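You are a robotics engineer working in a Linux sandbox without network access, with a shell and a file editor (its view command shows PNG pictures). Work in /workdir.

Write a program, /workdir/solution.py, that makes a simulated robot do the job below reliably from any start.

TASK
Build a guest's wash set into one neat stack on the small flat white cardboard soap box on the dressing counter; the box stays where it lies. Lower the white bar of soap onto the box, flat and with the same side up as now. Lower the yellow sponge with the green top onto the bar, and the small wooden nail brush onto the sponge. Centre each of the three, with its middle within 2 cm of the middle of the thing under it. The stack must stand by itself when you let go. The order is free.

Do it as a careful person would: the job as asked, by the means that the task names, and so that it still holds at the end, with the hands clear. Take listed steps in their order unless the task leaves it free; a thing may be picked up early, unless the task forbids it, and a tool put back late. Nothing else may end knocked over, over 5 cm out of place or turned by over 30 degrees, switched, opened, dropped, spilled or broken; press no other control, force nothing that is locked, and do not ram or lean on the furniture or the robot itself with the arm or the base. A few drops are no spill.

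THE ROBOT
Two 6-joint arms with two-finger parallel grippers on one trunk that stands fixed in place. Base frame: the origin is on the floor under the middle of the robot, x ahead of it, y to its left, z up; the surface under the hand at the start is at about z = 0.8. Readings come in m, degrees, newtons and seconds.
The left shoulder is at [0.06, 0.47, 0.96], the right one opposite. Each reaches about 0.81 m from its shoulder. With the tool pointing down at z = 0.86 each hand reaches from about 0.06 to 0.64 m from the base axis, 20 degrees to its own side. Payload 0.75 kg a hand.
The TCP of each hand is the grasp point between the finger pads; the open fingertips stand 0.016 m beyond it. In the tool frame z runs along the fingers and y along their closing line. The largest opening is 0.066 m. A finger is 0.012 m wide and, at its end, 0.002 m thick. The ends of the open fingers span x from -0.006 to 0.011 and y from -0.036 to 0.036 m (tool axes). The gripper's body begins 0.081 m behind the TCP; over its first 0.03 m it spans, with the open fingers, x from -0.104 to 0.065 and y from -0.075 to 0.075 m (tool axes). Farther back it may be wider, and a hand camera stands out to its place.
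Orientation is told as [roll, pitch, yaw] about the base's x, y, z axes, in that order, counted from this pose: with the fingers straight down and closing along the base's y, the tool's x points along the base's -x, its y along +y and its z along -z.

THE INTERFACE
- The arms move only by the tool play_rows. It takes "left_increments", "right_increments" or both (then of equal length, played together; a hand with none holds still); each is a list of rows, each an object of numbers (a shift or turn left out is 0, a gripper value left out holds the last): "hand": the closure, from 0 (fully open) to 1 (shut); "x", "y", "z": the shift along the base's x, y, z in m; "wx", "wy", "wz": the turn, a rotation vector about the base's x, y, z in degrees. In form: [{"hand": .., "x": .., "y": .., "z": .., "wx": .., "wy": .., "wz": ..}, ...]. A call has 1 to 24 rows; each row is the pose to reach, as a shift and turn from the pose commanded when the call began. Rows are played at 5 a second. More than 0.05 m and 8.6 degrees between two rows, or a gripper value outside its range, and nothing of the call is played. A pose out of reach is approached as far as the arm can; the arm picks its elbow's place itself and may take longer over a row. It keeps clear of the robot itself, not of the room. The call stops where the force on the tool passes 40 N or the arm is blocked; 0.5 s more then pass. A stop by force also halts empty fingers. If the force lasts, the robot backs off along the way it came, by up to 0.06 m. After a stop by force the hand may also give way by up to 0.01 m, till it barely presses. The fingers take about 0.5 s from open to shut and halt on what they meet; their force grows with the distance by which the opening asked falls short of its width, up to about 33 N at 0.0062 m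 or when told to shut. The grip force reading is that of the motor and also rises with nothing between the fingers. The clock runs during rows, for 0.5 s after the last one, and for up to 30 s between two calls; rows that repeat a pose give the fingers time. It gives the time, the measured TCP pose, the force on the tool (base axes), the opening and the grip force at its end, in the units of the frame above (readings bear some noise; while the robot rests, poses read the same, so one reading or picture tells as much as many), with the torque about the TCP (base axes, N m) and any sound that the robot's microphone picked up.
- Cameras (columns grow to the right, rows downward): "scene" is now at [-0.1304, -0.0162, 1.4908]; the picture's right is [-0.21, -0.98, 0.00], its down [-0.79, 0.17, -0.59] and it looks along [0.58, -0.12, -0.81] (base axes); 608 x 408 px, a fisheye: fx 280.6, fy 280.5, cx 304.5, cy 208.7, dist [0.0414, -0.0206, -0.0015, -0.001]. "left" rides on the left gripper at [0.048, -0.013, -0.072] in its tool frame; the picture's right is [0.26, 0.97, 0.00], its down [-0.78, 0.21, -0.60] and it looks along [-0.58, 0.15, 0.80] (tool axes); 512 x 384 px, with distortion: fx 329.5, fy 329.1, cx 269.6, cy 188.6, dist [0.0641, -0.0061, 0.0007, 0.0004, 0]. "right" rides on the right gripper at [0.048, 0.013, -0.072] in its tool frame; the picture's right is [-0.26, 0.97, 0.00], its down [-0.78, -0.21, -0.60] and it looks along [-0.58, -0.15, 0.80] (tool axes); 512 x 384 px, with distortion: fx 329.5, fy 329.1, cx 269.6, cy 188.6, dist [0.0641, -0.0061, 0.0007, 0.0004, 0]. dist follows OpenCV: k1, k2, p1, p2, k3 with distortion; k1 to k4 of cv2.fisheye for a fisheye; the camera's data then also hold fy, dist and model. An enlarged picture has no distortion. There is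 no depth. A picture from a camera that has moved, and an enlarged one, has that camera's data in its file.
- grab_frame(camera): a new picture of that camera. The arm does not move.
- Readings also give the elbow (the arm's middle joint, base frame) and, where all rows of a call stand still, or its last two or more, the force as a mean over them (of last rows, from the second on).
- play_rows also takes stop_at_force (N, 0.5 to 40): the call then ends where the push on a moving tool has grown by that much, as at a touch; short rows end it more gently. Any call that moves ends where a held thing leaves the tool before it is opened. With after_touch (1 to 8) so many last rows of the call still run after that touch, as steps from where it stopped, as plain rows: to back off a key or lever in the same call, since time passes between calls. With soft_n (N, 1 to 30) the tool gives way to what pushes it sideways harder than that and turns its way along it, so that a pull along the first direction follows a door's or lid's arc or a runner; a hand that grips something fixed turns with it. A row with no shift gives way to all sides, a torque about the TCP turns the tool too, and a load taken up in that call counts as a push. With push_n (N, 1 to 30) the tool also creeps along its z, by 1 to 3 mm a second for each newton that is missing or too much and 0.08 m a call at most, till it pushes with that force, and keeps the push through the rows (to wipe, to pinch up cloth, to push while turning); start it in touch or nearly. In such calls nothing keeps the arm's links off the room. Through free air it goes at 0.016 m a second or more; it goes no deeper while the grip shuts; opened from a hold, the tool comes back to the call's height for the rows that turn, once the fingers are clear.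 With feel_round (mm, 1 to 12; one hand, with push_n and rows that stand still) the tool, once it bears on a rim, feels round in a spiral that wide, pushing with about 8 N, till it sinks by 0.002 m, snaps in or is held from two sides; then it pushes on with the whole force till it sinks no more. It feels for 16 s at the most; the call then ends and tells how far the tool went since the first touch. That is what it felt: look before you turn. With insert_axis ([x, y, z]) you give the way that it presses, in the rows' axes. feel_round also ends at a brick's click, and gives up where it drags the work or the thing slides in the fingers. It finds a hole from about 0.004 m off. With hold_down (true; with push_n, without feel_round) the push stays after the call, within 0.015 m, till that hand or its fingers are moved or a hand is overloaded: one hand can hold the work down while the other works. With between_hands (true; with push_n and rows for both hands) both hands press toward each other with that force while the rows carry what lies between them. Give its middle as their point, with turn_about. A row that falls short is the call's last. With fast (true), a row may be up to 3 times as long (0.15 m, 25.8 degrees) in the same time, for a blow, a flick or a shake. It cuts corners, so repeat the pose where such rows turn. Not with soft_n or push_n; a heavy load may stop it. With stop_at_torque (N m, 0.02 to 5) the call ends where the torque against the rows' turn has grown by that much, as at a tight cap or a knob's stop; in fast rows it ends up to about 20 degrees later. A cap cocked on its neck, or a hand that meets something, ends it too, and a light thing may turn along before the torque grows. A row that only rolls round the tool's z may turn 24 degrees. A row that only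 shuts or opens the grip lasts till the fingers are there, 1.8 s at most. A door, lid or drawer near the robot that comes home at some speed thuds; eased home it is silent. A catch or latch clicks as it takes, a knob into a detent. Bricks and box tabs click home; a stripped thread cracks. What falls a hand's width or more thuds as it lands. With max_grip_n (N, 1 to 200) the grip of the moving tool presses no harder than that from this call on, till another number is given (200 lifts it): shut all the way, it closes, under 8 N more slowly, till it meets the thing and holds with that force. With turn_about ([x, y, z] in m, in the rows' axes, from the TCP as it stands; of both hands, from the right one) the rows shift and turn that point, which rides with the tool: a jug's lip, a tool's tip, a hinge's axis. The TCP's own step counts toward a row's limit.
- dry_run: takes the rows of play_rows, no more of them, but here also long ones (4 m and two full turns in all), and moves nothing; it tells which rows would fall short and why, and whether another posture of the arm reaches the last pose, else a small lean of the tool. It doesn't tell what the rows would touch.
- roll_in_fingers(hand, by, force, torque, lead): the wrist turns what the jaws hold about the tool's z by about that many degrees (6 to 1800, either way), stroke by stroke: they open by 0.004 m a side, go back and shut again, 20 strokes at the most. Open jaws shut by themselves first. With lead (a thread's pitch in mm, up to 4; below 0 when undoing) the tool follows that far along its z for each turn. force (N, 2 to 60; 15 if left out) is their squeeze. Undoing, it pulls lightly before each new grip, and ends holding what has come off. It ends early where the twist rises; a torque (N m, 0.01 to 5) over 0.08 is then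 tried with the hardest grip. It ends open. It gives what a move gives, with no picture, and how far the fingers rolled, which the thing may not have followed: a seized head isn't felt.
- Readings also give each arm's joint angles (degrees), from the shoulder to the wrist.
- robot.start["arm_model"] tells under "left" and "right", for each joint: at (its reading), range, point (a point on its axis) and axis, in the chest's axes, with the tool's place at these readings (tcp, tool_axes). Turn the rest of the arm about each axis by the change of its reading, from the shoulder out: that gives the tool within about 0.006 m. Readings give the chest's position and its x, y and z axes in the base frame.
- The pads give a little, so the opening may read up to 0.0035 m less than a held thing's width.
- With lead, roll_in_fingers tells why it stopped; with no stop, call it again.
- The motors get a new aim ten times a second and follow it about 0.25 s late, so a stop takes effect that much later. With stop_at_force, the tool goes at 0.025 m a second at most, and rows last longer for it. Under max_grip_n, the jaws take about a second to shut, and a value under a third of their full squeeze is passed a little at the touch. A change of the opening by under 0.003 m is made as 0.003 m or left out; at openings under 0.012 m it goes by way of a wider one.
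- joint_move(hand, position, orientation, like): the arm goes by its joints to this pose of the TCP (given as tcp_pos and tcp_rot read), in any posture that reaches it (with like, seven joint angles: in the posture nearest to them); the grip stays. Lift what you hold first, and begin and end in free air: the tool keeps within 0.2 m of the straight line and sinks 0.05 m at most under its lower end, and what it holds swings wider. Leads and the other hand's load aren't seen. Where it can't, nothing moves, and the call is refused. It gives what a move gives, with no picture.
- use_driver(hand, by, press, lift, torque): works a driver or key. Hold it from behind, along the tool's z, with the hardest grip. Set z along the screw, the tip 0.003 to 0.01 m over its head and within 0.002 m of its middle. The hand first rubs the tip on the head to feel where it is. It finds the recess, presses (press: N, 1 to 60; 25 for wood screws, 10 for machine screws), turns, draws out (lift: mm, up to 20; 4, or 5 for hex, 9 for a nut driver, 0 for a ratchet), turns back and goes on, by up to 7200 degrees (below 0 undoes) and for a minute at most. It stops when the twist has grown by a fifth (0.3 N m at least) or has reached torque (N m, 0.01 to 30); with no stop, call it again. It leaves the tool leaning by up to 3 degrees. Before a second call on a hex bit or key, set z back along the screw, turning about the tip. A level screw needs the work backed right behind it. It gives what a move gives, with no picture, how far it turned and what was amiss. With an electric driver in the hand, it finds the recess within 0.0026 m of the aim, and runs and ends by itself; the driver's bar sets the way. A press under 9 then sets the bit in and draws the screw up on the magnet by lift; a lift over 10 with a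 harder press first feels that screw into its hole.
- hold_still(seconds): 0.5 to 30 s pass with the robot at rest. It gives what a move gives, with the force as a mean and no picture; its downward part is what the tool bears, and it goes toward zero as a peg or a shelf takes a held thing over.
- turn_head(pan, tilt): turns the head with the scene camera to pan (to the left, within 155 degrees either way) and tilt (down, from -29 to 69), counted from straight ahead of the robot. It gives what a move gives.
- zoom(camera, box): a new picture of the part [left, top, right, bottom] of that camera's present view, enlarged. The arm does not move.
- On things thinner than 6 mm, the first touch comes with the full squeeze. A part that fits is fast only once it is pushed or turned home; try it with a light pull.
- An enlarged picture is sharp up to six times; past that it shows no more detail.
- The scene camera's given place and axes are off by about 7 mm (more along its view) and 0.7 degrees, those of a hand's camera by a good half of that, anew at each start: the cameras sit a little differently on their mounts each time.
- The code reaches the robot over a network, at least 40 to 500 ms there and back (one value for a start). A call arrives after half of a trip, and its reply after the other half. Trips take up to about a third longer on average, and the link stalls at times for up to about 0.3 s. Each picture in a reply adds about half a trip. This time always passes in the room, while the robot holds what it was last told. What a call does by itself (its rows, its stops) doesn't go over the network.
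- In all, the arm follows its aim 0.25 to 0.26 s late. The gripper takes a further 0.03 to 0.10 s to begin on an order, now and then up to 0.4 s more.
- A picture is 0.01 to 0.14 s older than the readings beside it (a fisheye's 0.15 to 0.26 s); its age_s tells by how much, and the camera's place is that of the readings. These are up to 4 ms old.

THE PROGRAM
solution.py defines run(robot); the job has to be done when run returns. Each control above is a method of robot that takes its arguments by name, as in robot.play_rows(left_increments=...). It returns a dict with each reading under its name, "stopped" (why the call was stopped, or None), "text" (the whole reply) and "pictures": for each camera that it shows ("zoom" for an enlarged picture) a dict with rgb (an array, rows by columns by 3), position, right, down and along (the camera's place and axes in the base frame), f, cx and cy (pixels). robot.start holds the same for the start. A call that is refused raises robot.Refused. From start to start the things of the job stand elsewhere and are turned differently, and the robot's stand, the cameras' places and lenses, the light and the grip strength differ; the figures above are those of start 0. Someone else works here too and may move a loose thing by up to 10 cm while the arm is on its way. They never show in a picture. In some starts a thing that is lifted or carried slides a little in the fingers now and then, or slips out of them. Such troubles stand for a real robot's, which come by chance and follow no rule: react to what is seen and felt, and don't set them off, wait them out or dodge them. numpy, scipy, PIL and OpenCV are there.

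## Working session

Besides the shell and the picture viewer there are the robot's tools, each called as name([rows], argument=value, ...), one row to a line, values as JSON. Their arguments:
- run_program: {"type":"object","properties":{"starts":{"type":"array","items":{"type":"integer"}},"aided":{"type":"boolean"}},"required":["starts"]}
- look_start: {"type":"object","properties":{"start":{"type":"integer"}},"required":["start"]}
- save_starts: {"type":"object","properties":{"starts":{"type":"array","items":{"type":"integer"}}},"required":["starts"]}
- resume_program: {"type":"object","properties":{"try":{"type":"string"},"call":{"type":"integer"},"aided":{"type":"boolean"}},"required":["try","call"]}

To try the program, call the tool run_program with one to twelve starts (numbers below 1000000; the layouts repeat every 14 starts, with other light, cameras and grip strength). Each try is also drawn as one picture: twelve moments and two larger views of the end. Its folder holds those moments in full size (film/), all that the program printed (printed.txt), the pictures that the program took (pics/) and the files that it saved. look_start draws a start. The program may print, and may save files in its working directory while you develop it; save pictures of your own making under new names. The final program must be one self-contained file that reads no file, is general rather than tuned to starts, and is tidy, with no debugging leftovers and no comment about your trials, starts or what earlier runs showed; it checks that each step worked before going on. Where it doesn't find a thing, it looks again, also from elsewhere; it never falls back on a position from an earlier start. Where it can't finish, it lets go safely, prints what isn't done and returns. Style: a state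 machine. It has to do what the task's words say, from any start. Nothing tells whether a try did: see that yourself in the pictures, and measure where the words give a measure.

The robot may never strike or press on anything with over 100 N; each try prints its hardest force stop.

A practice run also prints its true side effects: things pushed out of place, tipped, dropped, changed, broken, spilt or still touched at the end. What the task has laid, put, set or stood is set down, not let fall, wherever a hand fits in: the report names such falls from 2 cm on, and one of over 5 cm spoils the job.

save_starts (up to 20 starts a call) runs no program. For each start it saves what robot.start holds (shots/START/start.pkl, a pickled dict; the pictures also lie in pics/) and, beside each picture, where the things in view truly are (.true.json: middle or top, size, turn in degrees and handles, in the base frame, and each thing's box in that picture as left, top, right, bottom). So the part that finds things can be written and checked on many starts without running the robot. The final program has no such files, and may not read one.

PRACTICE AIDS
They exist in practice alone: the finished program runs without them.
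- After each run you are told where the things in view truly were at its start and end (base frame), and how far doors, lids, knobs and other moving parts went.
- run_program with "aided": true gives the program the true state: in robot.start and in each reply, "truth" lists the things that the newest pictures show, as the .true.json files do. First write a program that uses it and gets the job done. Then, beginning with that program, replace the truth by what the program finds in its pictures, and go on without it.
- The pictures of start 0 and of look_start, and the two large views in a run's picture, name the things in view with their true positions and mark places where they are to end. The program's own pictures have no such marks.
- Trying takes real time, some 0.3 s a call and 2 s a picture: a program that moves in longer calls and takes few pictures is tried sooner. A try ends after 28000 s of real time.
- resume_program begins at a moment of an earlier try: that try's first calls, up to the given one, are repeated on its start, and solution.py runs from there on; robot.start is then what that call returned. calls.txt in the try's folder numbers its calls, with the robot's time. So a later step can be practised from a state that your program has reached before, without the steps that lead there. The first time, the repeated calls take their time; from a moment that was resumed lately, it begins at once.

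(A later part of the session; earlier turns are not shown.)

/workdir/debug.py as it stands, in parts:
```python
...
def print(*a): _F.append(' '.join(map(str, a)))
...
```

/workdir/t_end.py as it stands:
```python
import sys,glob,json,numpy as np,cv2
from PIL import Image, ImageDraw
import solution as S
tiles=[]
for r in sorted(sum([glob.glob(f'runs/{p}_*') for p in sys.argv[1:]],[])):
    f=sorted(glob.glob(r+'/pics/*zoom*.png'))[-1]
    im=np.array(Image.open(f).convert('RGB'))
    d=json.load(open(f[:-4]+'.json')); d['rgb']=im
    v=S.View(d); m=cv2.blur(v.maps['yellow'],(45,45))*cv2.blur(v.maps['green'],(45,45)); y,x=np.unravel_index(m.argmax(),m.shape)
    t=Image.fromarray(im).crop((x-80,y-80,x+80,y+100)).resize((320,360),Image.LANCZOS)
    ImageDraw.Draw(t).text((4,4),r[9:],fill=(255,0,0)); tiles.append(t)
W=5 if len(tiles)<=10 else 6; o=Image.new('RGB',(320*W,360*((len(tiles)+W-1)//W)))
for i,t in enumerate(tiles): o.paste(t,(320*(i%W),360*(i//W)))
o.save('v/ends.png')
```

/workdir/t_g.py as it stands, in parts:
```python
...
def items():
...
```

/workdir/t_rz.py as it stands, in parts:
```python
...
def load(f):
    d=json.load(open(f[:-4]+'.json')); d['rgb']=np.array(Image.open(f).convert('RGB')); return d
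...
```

View /workdir/v/both.png

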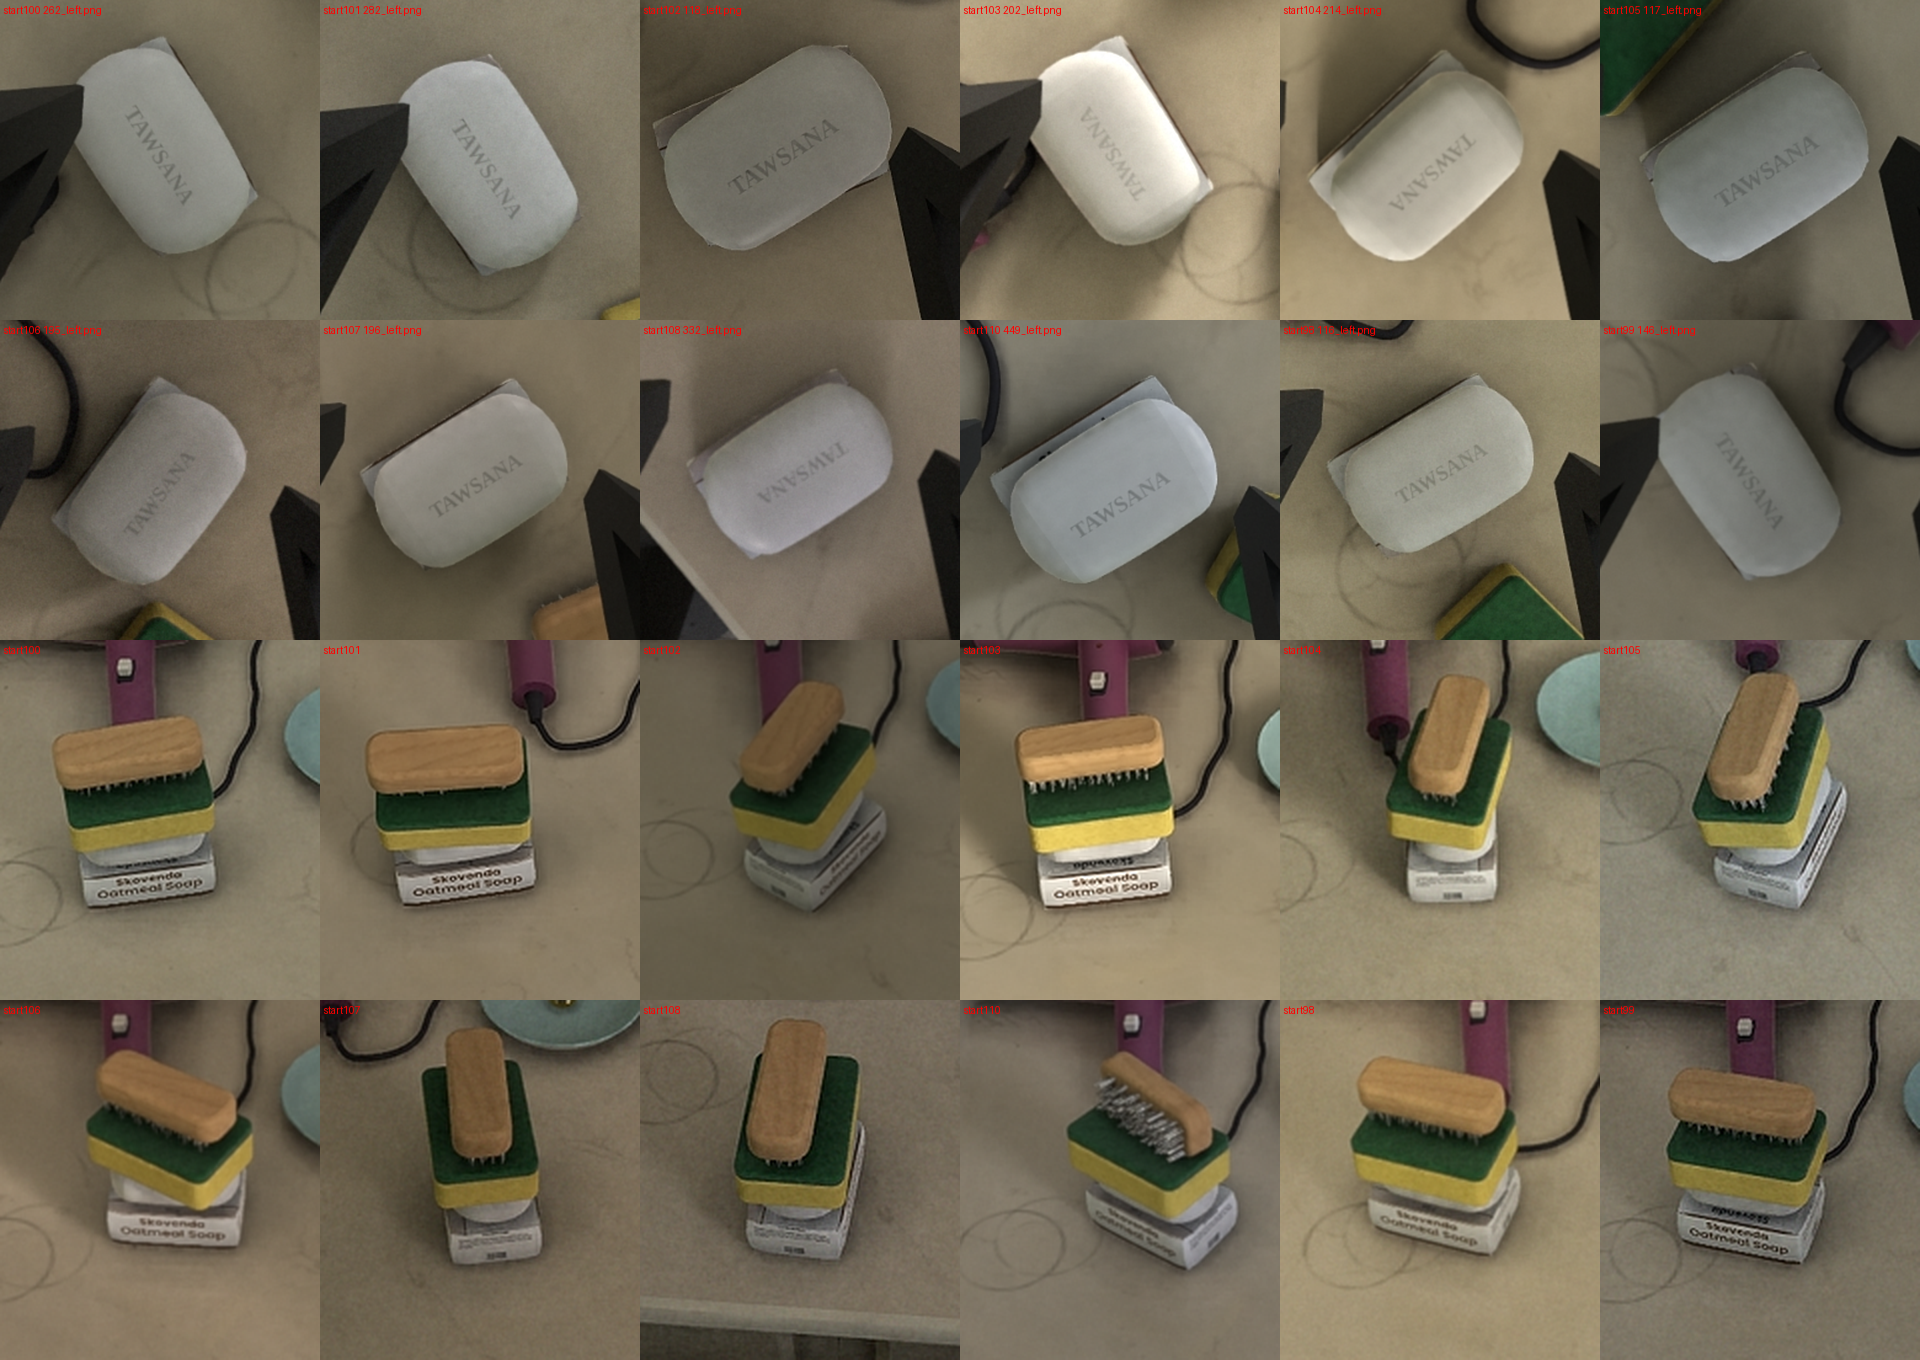

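View /workdir/runs/041_start110/film.png

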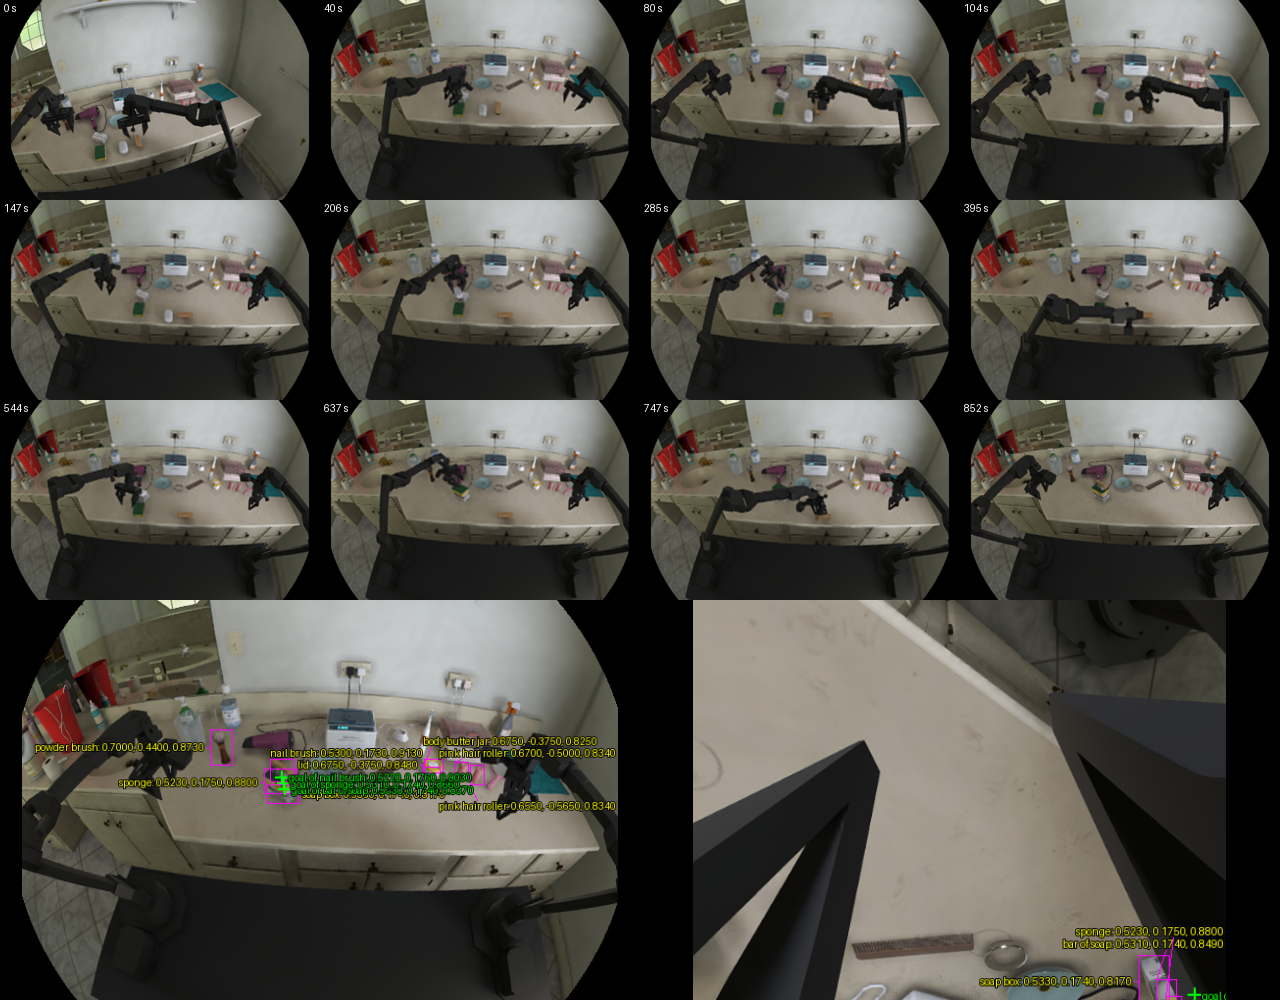

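run_program(starts=[109,111,124,138,152,166,113,115,116,118], aided=false)

```text
start 109: the program ran to its end; ended at 431 s after 288 calls; force stops 0; side effects: none; picture: runs/042_start109/film.png
truly, at the start (base frame, m): bar of soap middle [0.399, -0.025, 0.815], turned 0.0 degrees; soap box middle [0.465, 0.119, 0.817], turned 172.0 degrees; sponge middle [0.353, 0.139, 0.816]; nail brush middle [0.475, 0.047, 0.817], turned 0.0 degrees; silver bangle middle [0.585, -0.085, 0.806], turned -90.0 degrees; wide counter drawer middle [0.491, -0.14, 0.685], slid to 0.0 (shut 0.0, open 0.41); comb middle [0.64, -0.215, 0.802], turned -52.0 degrees; trinket dish middle [0.62, 0.03, 0.809], turned -90.0 degrees; lid middle [0.625, -0.375, 0.848], turned -80.0 degrees; body butter jar middle [0.625, -0.375, 0.825], turned -80.0 degrees; dryer switch middle [0.652, 0.221, 0.847], slid to -0.0 (shut 0.0, open 0.014)
truly, at the end (base frame, m): bar of soap middle [0.465, 0.12, 0.849], turned -9.0 degrees; soap box middle [0.465, 0.119, 0.817], turned 172.0 degrees; sponge middle [0.465, 0.127, 0.879]; nail brush middle [0.461, 0.129, 0.912], turned -9.0 degrees; lid middle [0.625, -0.375, 0.848], turned -80.0 degrees; powder brush middle [0.65, 0.44, 0.873], turned -90.0 degrees; pink hair roller middle [0.62, -0.5, 0.834], turned -90.0 degrees; body butter jar middle [0.625, -0.375, 0.825], turned -80.0 degrees; pink hair roller middle [0.605, -0.565, 0.834], turned -90.0 degrees; top middle drawer middle [0.492, 0.33, 0.667], slid to 0.0 (shut 0.0, open 0.41); toothbrush head middle [0.714, -0.345, 0.992], turned -90.0 degrees; toothbrush button middle [0.7, -0.345, 0.904], slid to -0.0 (shut 0.0, open 0.002); dryer switch middle [0.652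, 0.221, 0.847], slid to -0.0 (shut 0.0, open 0.014)
truly, parts that move: wide counter drawer slides from 0 (shut) to 410 (open) mm: 0 at the start, 0 to 0 on the way, 0 at the end; dryer switch slides from 0 (shut) to 14 (open) mm: -0 at the start, -0 to -0 on the way, -0 at the end; top middle drawer slides from 0 (shut) to 410 (open) mm: 0 at the start, 0 to 0 on the way, 0 at the end; toothbrush button slides from 0 (shut) to 2 (open) mm: -0 at the start, -0 to -0 on the way, -0 at the end; cleaner start key slides from 0 (shut) to 2 (open) mm: -0 at the start, -0 to -0 on the way, -0 at the end; jewelry cleaner lid turns from 0 (shut) to 104 (open) degrees: -0 at the start, -0 to -0 on the way, -0 at the end; second middle drawer slides from 0 (shut) to 410 (open) mm: 0 at the start, 0 to 0 on the way, 0 at the end
The stack stands.

start 111: the program ran to its end; ended at 406 s after 287 calls; force stops 0; side effects: none; picture: runs/042_start111/film.png
truly, at the start (base frame, m): bar of soap middle [0.497, -0.058, 0.815], turned 0.0 degrees; soap box middle [0.478, 0.134, 0.817], turned 95.0 degrees; sponge middle [0.314, 0.242, 0.816]; nail brush middle [0.386, -0.03, 0.817], turned 0.0 degrees; dryer switch middle [0.652, 0.171, 0.847], slid to -0.0 (shut 0.0, open 0.014); powder brush middle [0.65, 0.39, 0.873], turned -90.0 degrees; pink hair roller middle [0.605, -0.615, 0.834], turned -90.0 degrees; pink hair roller middle [0.62, -0.55, 0.834], turned -90.0 degrees; top middle drawer middle [0.492, 0.28, 0.667], slid to 0.0 (shut 0.0, open 0.41); plum hair dryer middle [0.687, 0.227, 0.833], turned -90.0 degrees; trinket dish middle [0.62, -0.02, 0.809], turned -90.0 degrees; top right drawer middle [0.492, -0.65, 0.668], slid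 to 0.0 (shut 0.0, open 0.41); hand mirror middle [0.642, -0.75, 0.806], turned -48.0 degrees; lid middle [0.625, -0.425, 0.848], turned -80.0 degrees; roller heater switch middle [0.735, -0.674, 0.862], slid to 0.0 (shut 0.0, open 0.018); body butter jar middle [0.625, -0.425, 0.825], turned -80.0 degrees
truly, at the end (base frame, m): bar of soap middle [0.478, 0.131, 0.849], turned 97.0 degrees; soap box middle [0.478, 0.134, 0.817], turned 95.0 degrees; sponge middle [0.472, 0.131, 0.879]; nail brush middle [0.48, 0.131, 0.913], turned -82.0 degrees; lid middle [0.625, -0.425, 0.848], turned -80.0 degrees; powder brush middle [0.65, 0.39, 0.873], turned -90.0 degrees; body butter jar middle [0.625, -0.425, 0.825], turned -80.0 degrees; pink hair roller middle [0.62, -0.55, 0.834], turned -90.0 degrees; pink hair roller middle [0.605, -0.615, 0.834], turned -90.0 degrees; toothbrush head middle [0.714, -0.395, 0.992], turned -90.0 degrees; toothbrush button middle [0.7, -0.395, 0.904], slid to -0.0 (shut 0.0, open 0.002); top middle drawer middle [0.492, 0.28, 0.667], slid to 0.0 (shut 0.0, open 0.41); comb middle [0.64, -0.265, 0.802], turned -52.0 degrees; electric toothbrush middle [0.715, -0.395, 0.884], turned -90.0 degrees
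truly, parts that move: dryer switch slides from 0 (shut) to 14 (open) mm: -0 at the start, -0 to -0 on the way, -0 at the end; top middle drawer slides from 0 (shut) to 410 (open) mm: 0 at the start, 0 to 0 on the way, 0 at the end; top right drawer slides from 0 (shut) to 410 (open) mm: 0 at the start, 0 to 0 on the way, 0 at the end; roller heater switch slides from 0 (shut) to 18 (open) mm: 0 at the start, 0 to 0 on the way, 0 at the end; toothbrush button slides from 0 (shut) to 2 (open) mm: -0 at the start, -0 to -0 on the way, -0 at the end; wide counter drawer slides from 0 (shut) to 410 (open) mm: 0 at the start, 0 to 0 on the way, 0 at the end; cleaner start key slides from 0 (shut) to 2 (open) mm: -0 at the start, -0 to -0 on the way, -0 at the end; jewelry cleaner lid turns from 0 (shut) to 104 (open) degrees: -0 at the start, -0 to -0 on the way, -0 at the end
The stack stands.

start 124: the program ran to its end; ended at 539 s after 404 calls; force stops 0; side effects: none; picture: runs/042_start124/film.png
truly, at the start (base frame, m): bar of soap middle [0.415, 0.026, 0.815], turned 0.0 degrees; soap box middle [0.533, 0.174, 0.817], turned -120.0 degrees; sponge middle [0.408, 0.171, 0.816]; nail brush middle [0.429, -0.072, 0.817], turned 0.0 degrees; silver bangle middle [0.635, -0.085, 0.806], turned -90.0 degrees
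truly, at the end (base frame, m): bar of soap middle [0.531, 0.175, 0.849], turned -120.0 degrees; soap box middle [0.533, 0.174, 0.817], turned -120.0 degrees; sponge middle [0.53, 0.178, 0.88]; nail brush middle [0.534, 0.177, 0.912], turned -140.0 degrees; lid middle [0.675, -0.375, 0.848], turned -80.0 degrees; powder brush middle [0.7, 0.44, 0.873], turned -90.0 degrees; pink hair roller middle [0.67, -0.5, 0.834], turned -90.0 degrees; pink hair roller middle [0.655, -0.565, 0.834], turned -90.0 degrees; body butter jar middle [0.675, -0.375, 0.825], turned -80.0 degrees
truly, parts that move: dryer switch slides from 0 (shut) to 14 (open) mm: -0 at the start, -0 to -0 on the way, -0 at the end; top middle drawer slides from 0 (shut) to 410 (open) mm: 0 at the start, 0 to 0 on the way, 0 at the end; wide counter drawer slides from 0 (shut) to 410 (open) mm: 0 at the start, 0 to 0 on the way, 0 at the end; cleaner start key slides from 0 (shut) to 2 (open) mm: -0 at the start, -0 to -0 on the way, -0 at the end; jewelry cleaner lid turns from 0 (shut) to 104 (open) degrees: -0 at the start, -0 to -0 on the way, -0 at the end; toothbrush button slides from 0 (shut) to 2 (open) mm: -0 at the start, -0 to -0 on the way, -0 at the end
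APPROACH: the soap is not where it was
GRASP: a move was stopped: stopped in row 3 (left hand): the held thing left the tool; the commanded pose is now the measured one
The stack stands.

start 138: the program ran to its end; ended at 902 s after 571 calls; force stops 1, the hardest at 40 N; side effects: none; picture: runs/042_start138/film.png
truly, at the start (base frame, m): bar of soap middle [0.415, 0.026, 0.815], turned 0.0 degrees; soap box middle [0.533, 0.174, 0.817], turned -120.0 degrees; sponge middle [0.408, 0.171, 0.816]; nail brush middle [0.429, -0.072, 0.817], turned 0.0 degrees; dryer switch middle [0.702, 0.221, 0.847], slid to -0.0 (shut 0.0, open 0.014); powder brush middle [0.7, 0.44, 0.873], turned -90.0 degrees; silver bangle middle [0.635, -0.085, 0.806], turned -90.0 degrees; top middle drawer middle [0.542, 0.33, 0.667], slid to 0.0 (shut 0.0, open 0.41); gold ring middle [0.67, 0.03, 0.807], turned -90.0 degrees; trinket dish middle [0.67, 0.03, 0.809], turned -90.0 degrees; plum hair dryer middle [0.737, 0.277, 0.833], turned -90.0 degrees; wide counter drawer middle [0.541, -0.14, 0.685], slid to 0.0 (shut 0.0, open 0.41); comb middle [0.69, -0.215, 0.802], turned -52.0 degrees
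truly, at the end (base frame, m): bar of soap middle [0.533, 0.173, 0.849], turned -120.0 degrees; soap box middle [0.533, 0.174, 0.817], turned -120.0 degrees; sponge middle [0.534, 0.173, 0.879]; nail brush middle [0.528, 0.175, 0.913], turned -132.0 degrees; lid middle [0.675, -0.375, 0.848], turned -80.0 degrees; powder brush middle [0.7, 0.44, 0.873], turned -90.0 degrees; pink hair roller middle [0.67, -0.5, 0.834], turned -90.0 degrees; pink hair roller middle [0.655, -0.565, 0.834], turned -90.0 degrees; body butter jar middle [0.675, -0.375, 0.825], turned -80.0 degrees; top middle drawer middle [0.542, 0.33, 0.667], slid to 0.0 (shut 0.0, open 0.41)
truly, parts that move: dryer switch slides from 0 (shut) to 14 (open) mm: -0 at the start, -0 to -0 on the way, -0 at the end; top middle drawer slides from 0 (shut) to 410 (open) mm: 0 at the start, 0 to 0 on the way, 0 at the end; wide counter drawer slides from 0 (shut) to 410 (open) mm: 0 at the start, 0 to 0 on the way, 0 at the end; top right drawer slides from 0 (shut) to 410 (open) mm: 0 at the start, 0 to 0 on the way, 0 at the end; toothbrush button slides from 0 (shut) to 2 (open) mm: -0 at the start, -0 to -0 on the way, -0 at the end; cleaner start key slides from 0 (shut) to 2 (open) mm: -0 at the start, -0 to -0 on the way, -0 at the end; jewelry cleaner lid turns from 0 (shut) to 104 (open) degrees: -0 at the start, -0 to -0 on the way, -0 at the end
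APPROACH: the soap is not where it was
CARRY: the left hand fell short
CARRY: the left hand fell short
APPROACH: a move was stopped: stopped in row 4 (left hand): the force on the tool passed its limit at 40 N (the readings are from after the stop); the commanded pose is now the measured one
CARRY: the left hand fell short
CARRY: the left hand fell short
CARRY: the left hand fell short
RETREAT: the left hand fell short
The stack stands.

start 152: the program ran to its end; ended at 358 s after 293 calls; force stops 0; side effects: none; picture: runs/042_start152/film.png
truly, at the start (base frame, m): bar of soap middle [0.415, 0.026, 0.815], turned 0.0 degrees; soap box middle [0.533, 0.174, 0.817], turned -120.0 degrees; sponge middle [0.408, 0.171, 0.816]; nail brush middle [0.429, -0.072, 0.817], turned 0.0 degrees; silver bangle middle [0.635, -0.085, 0.806], turned -90.0 degrees; wide counter drawer middle [0.541, -0.14, 0.685], slid to 0.0 (shut 0.0, open 0.41); dryer switch middle [0.702, 0.221, 0.847], slid to -0.0 (shut 0.0, open 0.014); gold ring middle [0.67, 0.03, 0.807], turned -90.0 degrees; trinket dish middle [0.67, 0.03, 0.809], turned -90.0 degrees; comb middle [0.69, -0.215, 0.802], turned -52.0 degrees; top middle drawer middle [0.542, 0.33, 0.667], slid to 0.0 (shut 0.0, open 0.41); powder brush middle [0.7, 0.44, 0.873], turned -90.0 degrees
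truly, at the end (base frame, m): bar of soap middle [0.533, 0.174, 0.849], turned -120.0 degrees; soap box middle [0.533, 0.174, 0.817], turned -120.0 degrees; sponge middle [0.53, 0.179, 0.88]; nail brush middle [0.534, 0.176, 0.912], turned 70.0 degrees; lid middle [0.675, -0.375, 0.848], turned -80.0 degrees; powder brush middle [0.7, 0.44, 0.873], turned -90.0 degrees; pink hair roller middle [0.67, -0.5, 0.834], turned -90.0 degrees; pink hair roller middle [0.655, -0.565, 0.834], turned -90.0 degrees; body butter jar middle [0.675, -0.375, 0.825], turned -80.0 degrees; top middle drawer middle [0.542, 0.33, 0.667], slid to 0.0 (shut 0.0, open 0.41)
truly, parts that move: wide counter drawer slides from 0 (shut) to 410 (open) mm: 0 at the start, 0 to 0 on the way, 0 at the end; dryer switch slides from 0 (shut) to 14 (open) mm: -0 at the start, -0 to -0 on the way, -0 at the end; top middle drawer slides from 0 (shut) to 410 (open) mm: 0 at the start, 0 to 0 on the way, 0 at the end; cleaner start key slides from 0 (shut) to 2 (open) mm: -0 at the start, -0 to -0 on the way, -0 at the end; jewelry cleaner lid turns from 0 (shut) to 104 (open) degrees: -0 at the start, -0 to -0 on the way, -0 at the end; toothbrush button slides from 0 (shut) to 2 (open) mm: -0 at the start, -0 to -0 on the way, -0 at the end
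The stack stands.

start 166: the program ran to its end; ended at 423 s after 291 calls; force stops 0; side effects: none; picture: runs/042_start166/film.png
truly, at the start (base frame, m): bar of soap middle [0.415, 0.026, 0.815], turned 0.0 degrees; soap box middle [0.533, 0.174, 0.817], turned -120.0 degrees; sponge middle [0.408, 0.171, 0.816]; nail brush middle [0.429, -0.072, 0.817], turned 0.0 degrees; dryer switch middle [0.702, 0.221, 0.847], slid to -0.0 (shut 0.0, open 0.014); silver bangle middle [0.635, -0.085, 0.806], turned -90.0 degrees; wide counter drawer middle [0.541, -0.14, 0.685], slid to 0.0 (shut 0.0, open 0.41); powder brush middle [0.7, 0.44, 0.873], turned -90.0 degrees; top middle drawer middle [0.542, 0.33, 0.667], slid to 0.0 (shut 0.0, open 0.41); gold ring middle [0.67, 0.03, 0.807], turned -90.0 degrees; trinket dish middle [0.67, 0.03, 0.809], turned -90.0 degrees; comb middle [0.69, -0.215, 0.802], turned -52.0 degrees; plum hair dryer middle [0.737, 0.277, 0.833], turned -90.0 degrees
truly, at the end (base frame, m): bar of soap middle [0.534, 0.173, 0.849], turned -120.0 degrees; soap box middle [0.533, 0.174, 0.817], turned -120.0 degrees; sponge middle [0.532, 0.178, 0.88]; nail brush middle [0.534, 0.177, 0.913], turned 70.0 degrees; lid middle [0.675, -0.375, 0.848], turned -80.0 degrees; powder brush middle [0.7, 0.44, 0.873], turned -90.0 degrees; pink hair roller middle [0.67, -0.5, 0.834], turned -90.0 degrees; pink hair roller middle [0.655, -0.565, 0.834], turned -90.0 degrees; body butter jar middle [0.675, -0.375, 0.825], turned -80.0 degrees; top middle drawer middle [0.542, 0.33, 0.667], slid to 0.0 (shut 0.0, open 0.41)
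truly, parts that move: dryer switch slides from 0 (shut) to 14 (open) mm: -0 at the start, -0 to -0 on the way, -0 at the end; wide counter drawer slides from 0 (shut) to 410 (open) mm: 0 at the start, 0 to 0 on the way, 0 at the end; top middle drawer slides from 0 (shut) to 410 (open) mm: 0 at the start, 0 to 0 on the way, 0 at the end; cleaner start key slides from 0 (shut) to 2 (open) mm: -0 at the start, -0 to -0 on the way, -0 at the end; jewelry cleaner lid turns from 0 (shut) to 104 (open) degrees: -0 at the start, -0 to -0 on the way, -0 at the end; toothbrush button slides from 0 (shut) to 2 (open) mm: -0 at the start, -0 to -0 on the way, -0 at the end
The stack stands.

start 113: the program ran to its end; ended at 515 s after 388 calls; force stops 0; side effects: none; picture: runs/042_start113/film.png
truly, at the start (base frame, m): bar of soap middle [0.402, -0.04, 0.815], turned 0.0 degrees; soap box middle [0.489, 0.145, 0.817], turned 80.0 degrees; sponge middle [0.32, 0.25, 0.816]; nail brush middle [0.435, -0.107, 0.817], turned 0.0 degrees; silver bangle middle [0.585, -0.135, 0.806], turned -90.0 degrees; gold ring middle [0.62, -0.02, 0.807], turned -90.0 degrees; trinket dish middle [0.62, -0.02, 0.809], turned -90.0 degrees; dryer switch middle [0.652, 0.171, 0.847], slid to -0.0 (shut 0.0, open 0.014); wide counter drawer middle [0.491, -0.19, 0.685], slid to 0.0 (shut 0.0, open 0.41); powder brush middle [0.65, 0.39, 0.873], turned -90.0 degrees; comb middle [0.64, -0.265, 0.802], turned -52.0 degrees; top middle drawer middle [0.492, 0.28, 0.667], slid to 0.0 (shut 0.0, open 0.41); plum hair dryer middle [0.687, 0.227, 0.833], turned -90.0 degrees
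truly, at the end (base frame, m): bar of soap middle [0.491, 0.148, 0.849], turned -100.0 degrees; soap box middle [0.488, 0.145, 0.817], turned 80.0 degrees; sponge middle [0.489, 0.149, 0.88]; nail brush middle [0.487, 0.151, 0.912], turned 81.0 degrees; lid middle [0.625, -0.425, 0.848], turned -80.0 degrees; powder brush middle [0.65, 0.39, 0.873], turned -90.0 degrees; body butter jar middle [0.625, -0.425, 0.825], turned -80.0 degrees; pink hair roller middle [0.62, -0.55, 0.834], turned -90.0 degrees; toothbrush head middle [0.714, -0.395, 0.992], turned -90.0 degrees; pink hair roller middle [0.605, -0.615, 0.834], turned -90.0 degrees; toothbrush button middle [0.7, -0.395, 0.904], slid to -0.0 (shut 0.0, open 0.002); top middle drawer middle [0.492, 0.28, 0.667], slid to 0.0 (shut 0.0, open 0.41); comb middle [0.64, -0.265, 0.802], turned -52.0 degrees; electric toothbrush middle [0.715, -0.395, 0.884], turned -90.0 degrees
truly, parts that move: dryer switch slides from 0 (shut) to 14 (open) mm: -0 at the start, -0 to -0 on the way, -0 at the end; wide counter drawer slides from 0 (shut) to 410 (open) mm: 0 at the start, 0 to 0 on the way, 0 at the end; top middle drawer slides from 0 (shut) to 410 (open) mm: 0 at the start, 0 to 0 on the way, 0 at the end; toothbrush button slides from 0 (shut) to 2 (open) mm: -0 at the start, -0 to -0 on the way, -0 at the end; cleaner start key slides from 0 (shut) to 2 (open) mm: -0 at the start, -0 to -0 on the way, -0 at the end; second middle drawer slides from 0 (shut) to 410 (open) mm: 0 at the start, 0 to 0 on the way, 0 at the end
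SHOVE: the brush has moved
CARRY: a move was stopped: stopped in row 6 (right hand): the held thing left the tool; the commanded pose is now the measured one
GRASP: a move was stopped: stopped in row 4 (right hand): the held thing left the tool; the commanded pose is now the measured one
The stack stands.

start 115: the program ran to its end; ended at 715 s after 499 calls; force stops 0; side effects: none; picture: runs/042_start115/film.png
truly, at the start (base frame, m): bar of soap middle [0.497, -0.085, 0.815], turned 0.0 degrees; soap box middle [0.433, 0.138, 0.817], turned -76.0 degrees; sponge middle [0.404, 0.03, 0.816]; nail brush middle [0.363, -0.12, 0.817], turned 0.0 degrees; silver bangle middle [0.585, -0.185, 0.806], turned -90.0 degrees; gold ring middle [0.62, -0.07, 0.807], turned -90.0 degrees; trinket dish middle [0.62, -0.07, 0.809], turned -90.0 degrees; wide counter drawer middle [0.491, -0.24, 0.685], slid to 0.0 (shut 0.0, open 0.41)
truly, at the end (base frame, m): bar of soap middle [0.433, 0.136, 0.849], turned -76.0 degrees; soap box middle [0.433, 0.138, 0.817], turned -76.0 degrees; sponge middle [0.438, 0.141, 0.879]; nail brush middle [0.433, 0.141, 0.913], turned 103.0 degrees; lid middle [0.625, -0.475, 0.848], turned -80.0 degrees; powder brush middle [0.65, 0.34, 0.873], turned -90.0 degrees; body butter jar middle [0.625, -0.475, 0.825], turned -80.0 degrees; toothbrush head middle [0.714, -0.445, 0.992], turned -90.0 degrees; pink hair roller middle [0.62, -0.6, 0.834], turned -90.0 degrees; comb middle [0.64, -0.315, 0.802], turned -52.0 degrees; silver bangle middle [0.585, -0.185, 0.806], turned -90.0 degrees; wide counter drawer middle [0.491, -0.24, 0.685], slid to 0.0 (shut 0.0, open 0.41); electric toothbrush middle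 [0.715, -0.445, 0.884], turned -90.0 degrees
truly, parts that move: wide counter drawer slides from 0 (shut) to 410 (open) mm: 0 at the start, 0 to 0 on the way, 0 at the end; toothbrush button slides from 0 (shut) to 2 (open) mm: -0 at the start, -0 to -0 on the way, -0 at the end; cleaner start key slides from 0 (shut) to 2 (open) mm: -0 at the start, -0 to -0 on the way, -0 at the end; dryer switch slides from 0 (shut) to 14 (open) mm: -0 at the start, -0 to -0 on the way, -0 at the end; jewelry cleaner lid turns from 0 (shut) to 104 (open) degrees: -0 at the start, -0 to -0 on the way, -0 at the end; top middle drawer slides from 0 (shut) to 410 (open) mm: 0 at the start, 0 to 0 on the way, 0 at the end; second middle drawer slides from 0 (shut) to 410 (open) mm: 0 at the start, 0 to 0 on the way, 0 at the end
APPROACH: the soap has moved
The stack stands.

start 116: the program ran to its end; ended at 410 s after 333 calls; force stops 0; side effects: none; picture: runs/042_start116/film.png
truly, at the start (base frame, m): bar of soap middle [0.518, 0.018, 0.815], turned 0.0 degrees; soap box middle [0.507, 0.116, 0.817], turned 149.0 degrees; sponge middle [0.467, 0.239, 0.816]; nail brush middle [0.416, -0.106, 0.817], turned 0.0 degrees; silver bangle middle [0.635, -0.135, 0.806], turned -90.0 degrees; wide counter drawer middle [0.541, -0.19, 0.685], slid to 0.0 (shut 0.0, open 0.41); gold ring middle [0.67, -0.02, 0.807], turned -90.0 degrees; trinket dish middle [0.67, -0.02, 0.809], turned -90.0 degrees; powder brush middle [0.7, 0.39, 0.873], turned -90.0 degrees; dryer switch middle [0.702, 0.171, 0.847], slid to -0.0 (shut 0.0, open 0.014); top middle drawer middle [0.542, 0.28, 0.667], slid to 0.0 (shut 0.0, open 0.41); comb middle [0.69, -0.265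, 0.802], turned -52.0 degrees
truly, at the end (base frame, m): bar of soap middle [0.509, 0.117, 0.849], turned -20.0 degrees; soap box middle [0.507, 0.116, 0.817], turned 149.0 degrees; sponge middle [0.507, 0.122, 0.879]; nail brush middle [0.507, 0.129, 0.912], turned 160.0 degrees; lid middle [0.675, -0.425, 0.848], turned -80.0 degrees; powder brush middle [0.7, 0.39, 0.873], turned -90.0 degrees; body butter jar middle [0.675, -0.425, 0.825], turned -80.0 degrees; pink hair roller middle [0.67, -0.55, 0.834], turned -90.0 degrees; pink hair roller middle [0.655, -0.615, 0.834], turned -90.0 degrees
truly, parts that move: wide counter drawer slides from 0 (shut) to 410 (open) mm: 0 at the start, 0 to 0 on the way, 0 at the end; dryer switch slides from 0 (shut) to 14 (open) mm: -0 at the start, -0 to -0 on the way, -0 at the end; top middle drawer slides from 0 (shut) to 410 (open) mm: 0 at the start, 0 to 0 on the way, 0 at the end; cleaner start key slides from 0 (shut) to 2 (open) mm: -0 at the start, -0 to -0 on the way, -0 at the end; jewelry cleaner lid turns from 0 (shut) to 104 (open) degrees: -0 at the start, -0 to -0 on the way, -0 at the end; second middle drawer slides from 0 (shut) to 410 (open) mm: 0 at the start, 0 to 0 on the way, 0 at the end; toothbrush button slides from 0 (shut) to 2 (open) mm: -0 at the start, -0 to -0 on the way, -0 at the end
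APPROACH: the soap has moved
The stack stands.

start 118: the program ran to its end; ended at 541 s after 407 calls; force stops 0; side effects: none; picture: runs/042_start118/film.png
truly, at the start (base frame, m): bar of soap middle [0.448, -0.116, 0.815], turned 0.0 degrees; soap box middle [0.478, 0.097, 0.817], turned 5.0 degrees; sponge middle [0.358, 0.15, 0.816]; nail brush middle [0.34, -0.056, 0.817], turned 0.0 degrees; silver bangle middle [0.585, -0.135, 0.806], turned -90.0 degrees; wide counter drawer middle [0.491, -0.19, 0.685], slid to 0.0 (shut 0.0, open 0.41); gold ring middle [0.62, -0.02, 0.807], turned -90.0 degrees; trinket dish middle [0.62, -0.02, 0.809], turned -90.0 degrees; comb middle [0.64, -0.265, 0.802], turned -52.0 degrees; dryer switch middle [0.652, 0.171, 0.847], slid to -0.0 (shut 0.0, open 0.014); powder brush middle [0.65, 0.39, 0.873], turned -90.0 degrees
truly, at the end (base frame, m): bar of soap middle [0.478, 0.097, 0.849], turned 5.0 degrees; soap box middle [0.478, 0.097, 0.817], turned 5.0 degrees; sponge middle [0.472, 0.099, 0.879]; nail brush middle [0.47, 0.104, 0.912], turned 30.0 degrees; lid middle [0.625, -0.425, 0.848], turned -80.0 degrees; powder brush middle [0.65, 0.39, 0.873], turned -90.0 degrees; body butter jar middle [0.625, -0.425, 0.825], turned -80.0 degrees; pink hair roller middle [0.62, -0.55, 0.834], turned -90.0 degrees; pink hair roller middle [0.605, -0.615, 0.834], turned -90.0 degrees; toothbrush head middle [0.714, -0.395, 0.992], turned -90.0 degrees; comb middle [0.64, -0.265, 0.802], turned -52.0 degrees; top middle drawer middle [0.492, 0.28, 0.667], slid to 0.0 (shut 0.0, open 0.41); electric toothbrush middle [0.715, -0.395, 0.884], turned -90.0 degrees
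truly, parts that move: wide counter drawer slides from 0 (shut) to 410 (open) mm: 0 at the start, 0 to 0 on the way, 0 at the end; dryer switch slides from 0 (shut) to 14 (open) mm: -0 at the start, -0 to -0 on the way, -0 at the end; top middle drawer slides from 0 (shut) to 410 (open) mm: 0 at the start, 0 to 0 on the way, 0 at the end; cleaner start key slides from 0 (shut) to 2 (open) mm: -0 at the start, -0 to -0 on the way, -0 at the end; jewelry cleaner lid turns from 0 (shut) to 104 (open) degrees: -0 at the start, -0 to -0 on the way, -0 at the end
CARRY: a move was stopped: stopped in row 12 (left hand): the held thing left the tool; the commanded pose is now the measured one
GRASP: a move was stopped: stopped in row 3 (left hand): the held thing left the tool; the commanded pose is now the measured one
The stack stands.
```

```bash
cd /workdir && python3 - <<'EOF'
import numpy as np
R={109:((465,119),(465,120),(465,127),(461,129)),111:((478,134),(478,131),(472,131),(480,131)),124:((533,174),(531,175),(530,178),(534,177)),
138:((533,174),(533,173),(534,173),(528,175)),152:((533,174),(533,174),(530,179),(534,176)),166:((533,174),(534,173),(532,178),(534,177)),
113:((488,145),(491,148),(489,149),(487,151)),115:((433,138),(433,136),(438,141),(433,141)),116:((507,116),(509,117),(507,122),(507,129)),118:((478,97),(478,97),(472,99),(470,104))}
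for k,v in R.items(): print(k,np.linalg.norm(np.diff(np.array(v),axis=0),axis=1).round(1))
EOF
sed -i 's/^W=6; o=/W=5; o=/' t_face.py; python3 t_face.py 042; python3 t_end.py 042; python3 -c "
from PIL import Image
a,b=Image.open('v/face.png'),Image.open('v/ends.png'); o=Image.new('RGB',(1600,a.height+b.height)); o.paste(a,(0,0)); o.paste(b,(0,a.height)); o.save('v/both.png')"
python3 - <<'EOF'
import glob,json,numpy as np
r='runs/042_start138'
calls=[l.split() for l in open(r+'/calls.txt')]
pc=[c for c in calls if c[3] in('grab_frame','zoom')]
pics=[f for f in sorted(glob.glob(r+'/pics/*.png')) if not f.split('/')[-1].startswith('000')]
prev=None
for c,p in zip(pc,pics):
    d=json.load(open(p[:-4]+'.json'))
    print(c[0],p.split('/')[-1][:-4], '' if 'zoom' in p else (np.array(d['position'])*1e3).round().astype(int),end='\n' if 'zoom' in p else ' | ')
EOF
```

```text
109 [1.  7.  4.5]
111 [3. 6. 8.]
124 [2.2 3.2 4.1]
138 [1.  1.  6.3]
152 [0.  5.8 5. ]
166 [1.4 5.4 2.2]
113 [4.2 2.2 2.8]
115 [2.  7.1 5. ]
116 [2.2 5.4 7. ]
118 [0.  6.3 5.4]
3 003_left [ 260  395 1110] | 7 008_right [ 275 -381 1111] | 9 010_right [ 322 -381 1107] | 12 014_zoom 
16 020_left [ 534  210 1023] | 18 022_left [ 543  215 1000] | 20 024_left [545 218 968] | 22 027_left [540 210 959] | 24 029_left [542 207 952] | 33 041_left [440  46 972] | 40 049_zoom 
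44 055_left [ 540  168 1012] | 46 057_left [ 540  165 1004] | 48 059_left [537 164 973] | 50 062_left [538 165 968] | 52 064_left [538 163 962] | 62 077_left [492  82 987] | 64 080_left [492  81 979] | 66 082_left [497  81 961] | 68 084_left [494  81 956] | 70 087_left [493  82 949] | 72 089_left [494  81 937] | 74 091_left [495  80 937] | 76 093_left [496  79 929] | 78 096_left [497  79 918] | 80 098_left [497  80 910] | 90 111_left [ 533  164 1010] | 115 140_zoom 
118 144_left [ 556  177 1048] | 120 146_left [ 555  173 1051] | 122 148_left [ 556  170 1029] | 124 150_left [ 550  193 1005] | 126 152_left [550 194 995] | 136 164_left [ 400  204 1006] | 138 166_left [397 203 996] | 140 168_left [400 204 977] | 142 170_left [382 185 951] | 144 173_left [387 182 946] | 146 175_left [386 183 936] | 148 177_left [387 182 924] | 150 179_left [388 180 918] | 152 181_left [388 181 907] | 154 184_left [388 182 905] | 162 193_left [ 544  193 1029] | 185 218_zoom 
190 224_right [434 -81 990] | 192 226_right [ 438  -75 1000] | 194 228_right [443 -74 979] | 196 231_right [437 -74 971] | 198 233_right [437 -73 968] | 200 235_right [437 -72 958] | 202 237_right [436 -71 943] | 204 239_right [438 -72 934] | 206 241_right [438 -70 930] | 208 243_right [438 -70 924] | 218 254_right [464 -25 968] | 256 295_zoom 
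261 301_left [ 520  188 1066] | 263 303_left [ 524  183 1059] | 265 305_left [ 528  182 1029] | 267 307_left [ 529  181 1026] | 269 309_left [ 531  181 1022] | 279 320_left [477 -28 986] | 281 322_left [488 -38 986] | 283 324_left [492 -40 958] | 285 326_left [488 -36 945] | 287 328_left [488 -36 945] | 289 330_left [490 -37 946] | 291 332_left [490 -37 944] | 293 335_left [488 -36 934] | 295 337_left [489 -36 931] | 297 339_left [490 -37 921] | 299 341_left [490 -37 913] | 318 361_left [488 -39 991] | 351 396_zoom 
356 402_left [ 530  200 1087] | 358 404_left [ 540  192 1082] | 360 406_left [ 543  194 1031] | 362 408_left [ 541  193 1030] | 364 410_left [ 542  192 1032] | 373 419_left [ 479  -40 1010] | 375 422_left [ 492  -48 1008] | 387 434_zoom 
392 440_left [ 530  191 1084] | 394 442_left [ 542  183 1078] | 396 444_left [ 547  182 1027] | 398 446_left [ 545  182 1025] | 400 448_left [ 543  183 1025] | 408 456_left [481 -38 989] | 410 459_left [ 493  -47 1005] | 412 461_left [496 -50 968] | 414 463_left [493 -44 953] | 416 465_left [492 -43 948] | 418 467_left [492 -44 949] | 420 469_left [493 -45 951] | 422 471_left [492 -44 940] | 424 473_left [491 -44 930] | 426 475_left [492 -44 918] | 428 477_left [492 -44 911] | 449 499_left [493 -46 967] | 486 538_zoom 
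491 543_left [ 526  192 1091] | 493 545_left [ 537  186 1084] | 495 547_left [ 540  185 1032] | 497 549_left [ 540  185 1033] | 499 551_left [ 539  184 1030] | 508 561_left [ 476  -28 1014] | 510 563_left [ 491  -39 1010] | 512 565_left [493 -42 985] | 514 567_left [492 -39 976] | 516 569_left [492 -38 956] | 518 571_left [492 -38 947] | 520 573_left [493 -39 940] | 522 575_left [492 -40 931] | 524 577_left [492 -39 925] | 526 579_left [492 -40 920] | 528 581_left [492 -40 913] | 544 598_left [ 540  192 1088] | 571 626_zoom 
```

View /workdir/v/both.png

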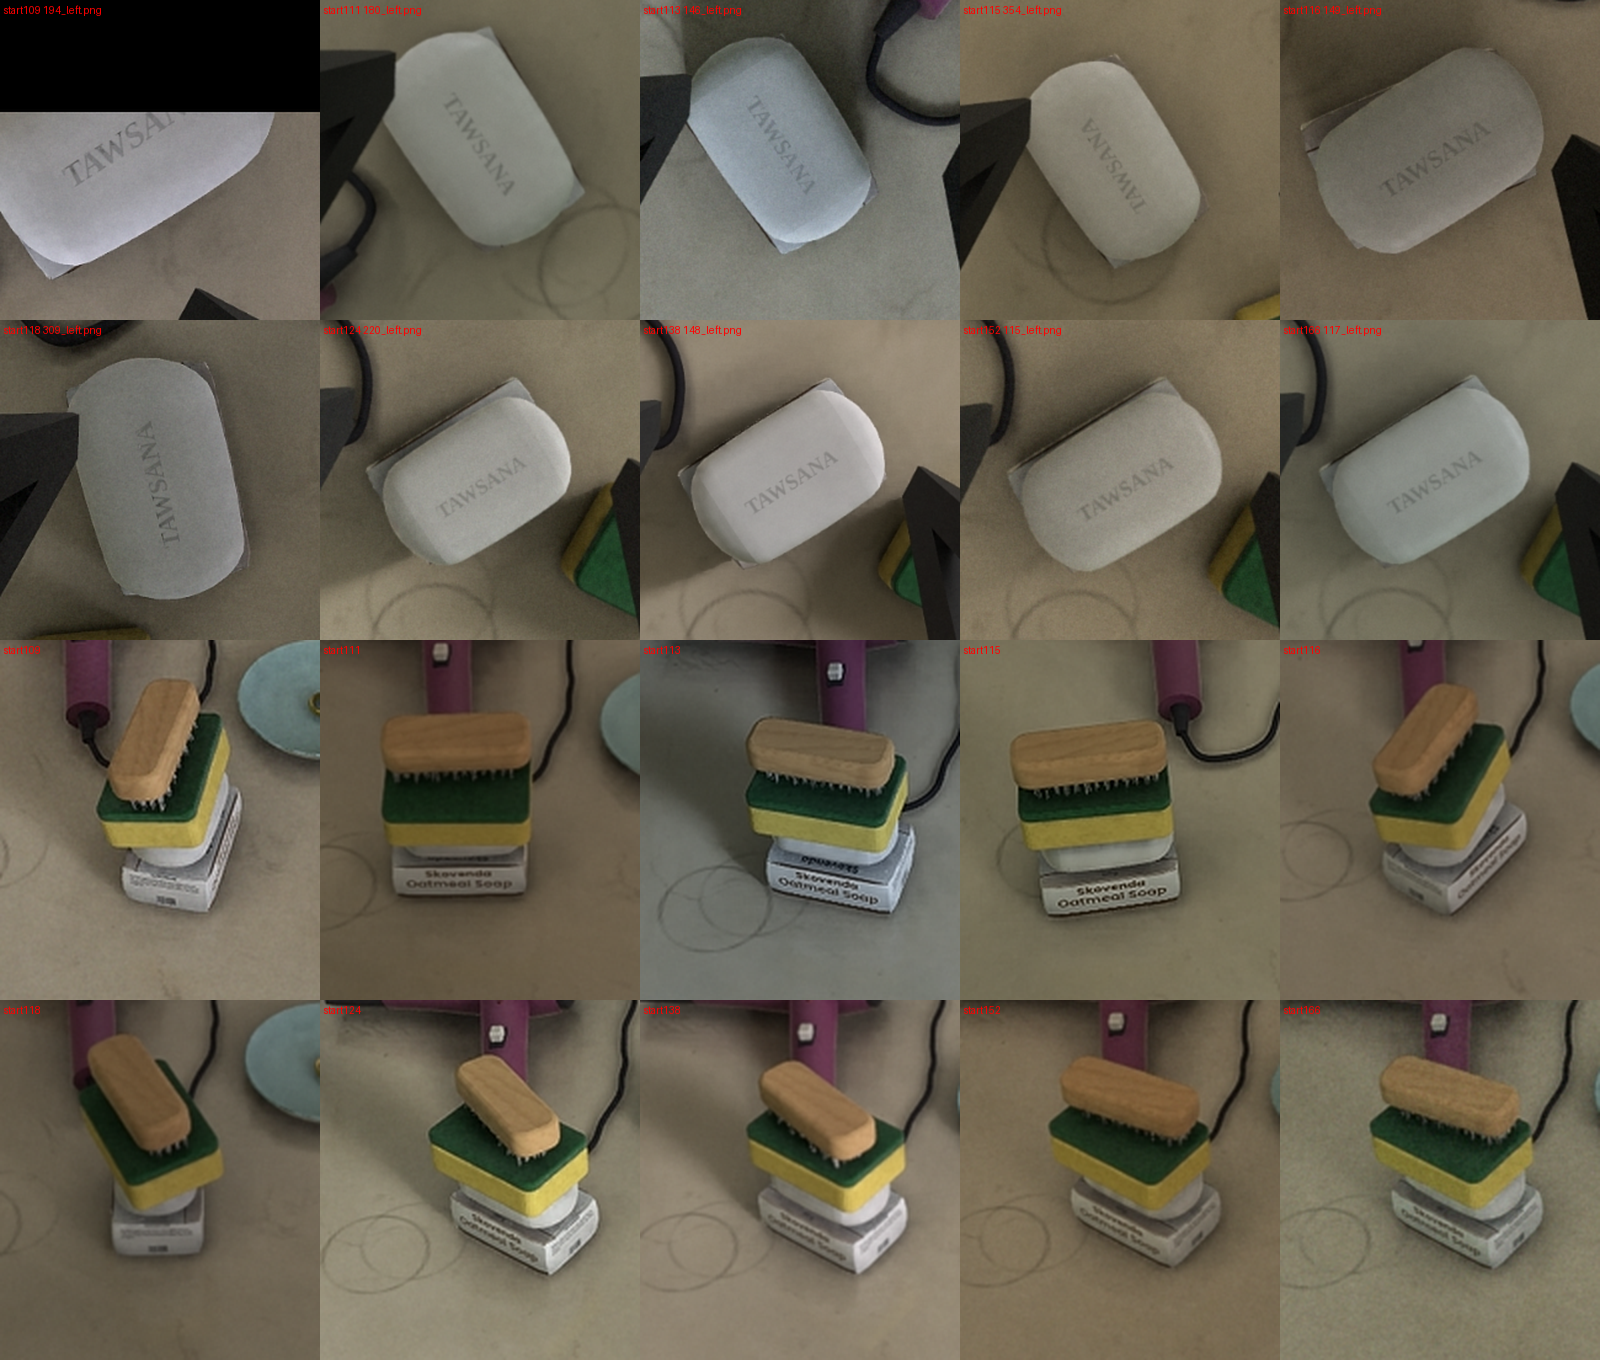

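```bash
cd /workdir && sed -n '372,379p' runs/042_start138/calls.txt | tr '\n' ';'; cat > solution.py <<'EOF'
def run(robot):
    r = robot.start
    print({k: v for k, v in r.items() if k.startswith('left') or k in ('stopped', 'clock')})
    robot.grab_frame(camera='left')
    robot.zoom(camera='scene', box=[185, 110, 425, 270])
EOF
```

```text
372 586.0 s play_rows;373 586.3 s grab_frame;374 588.4 s play_rows;375 588.7 s grab_frame;376 590.8 s play_rows;377 592.2 s play_rows;378 593.7 s play_rows;379 595.1 s play_rows;
```

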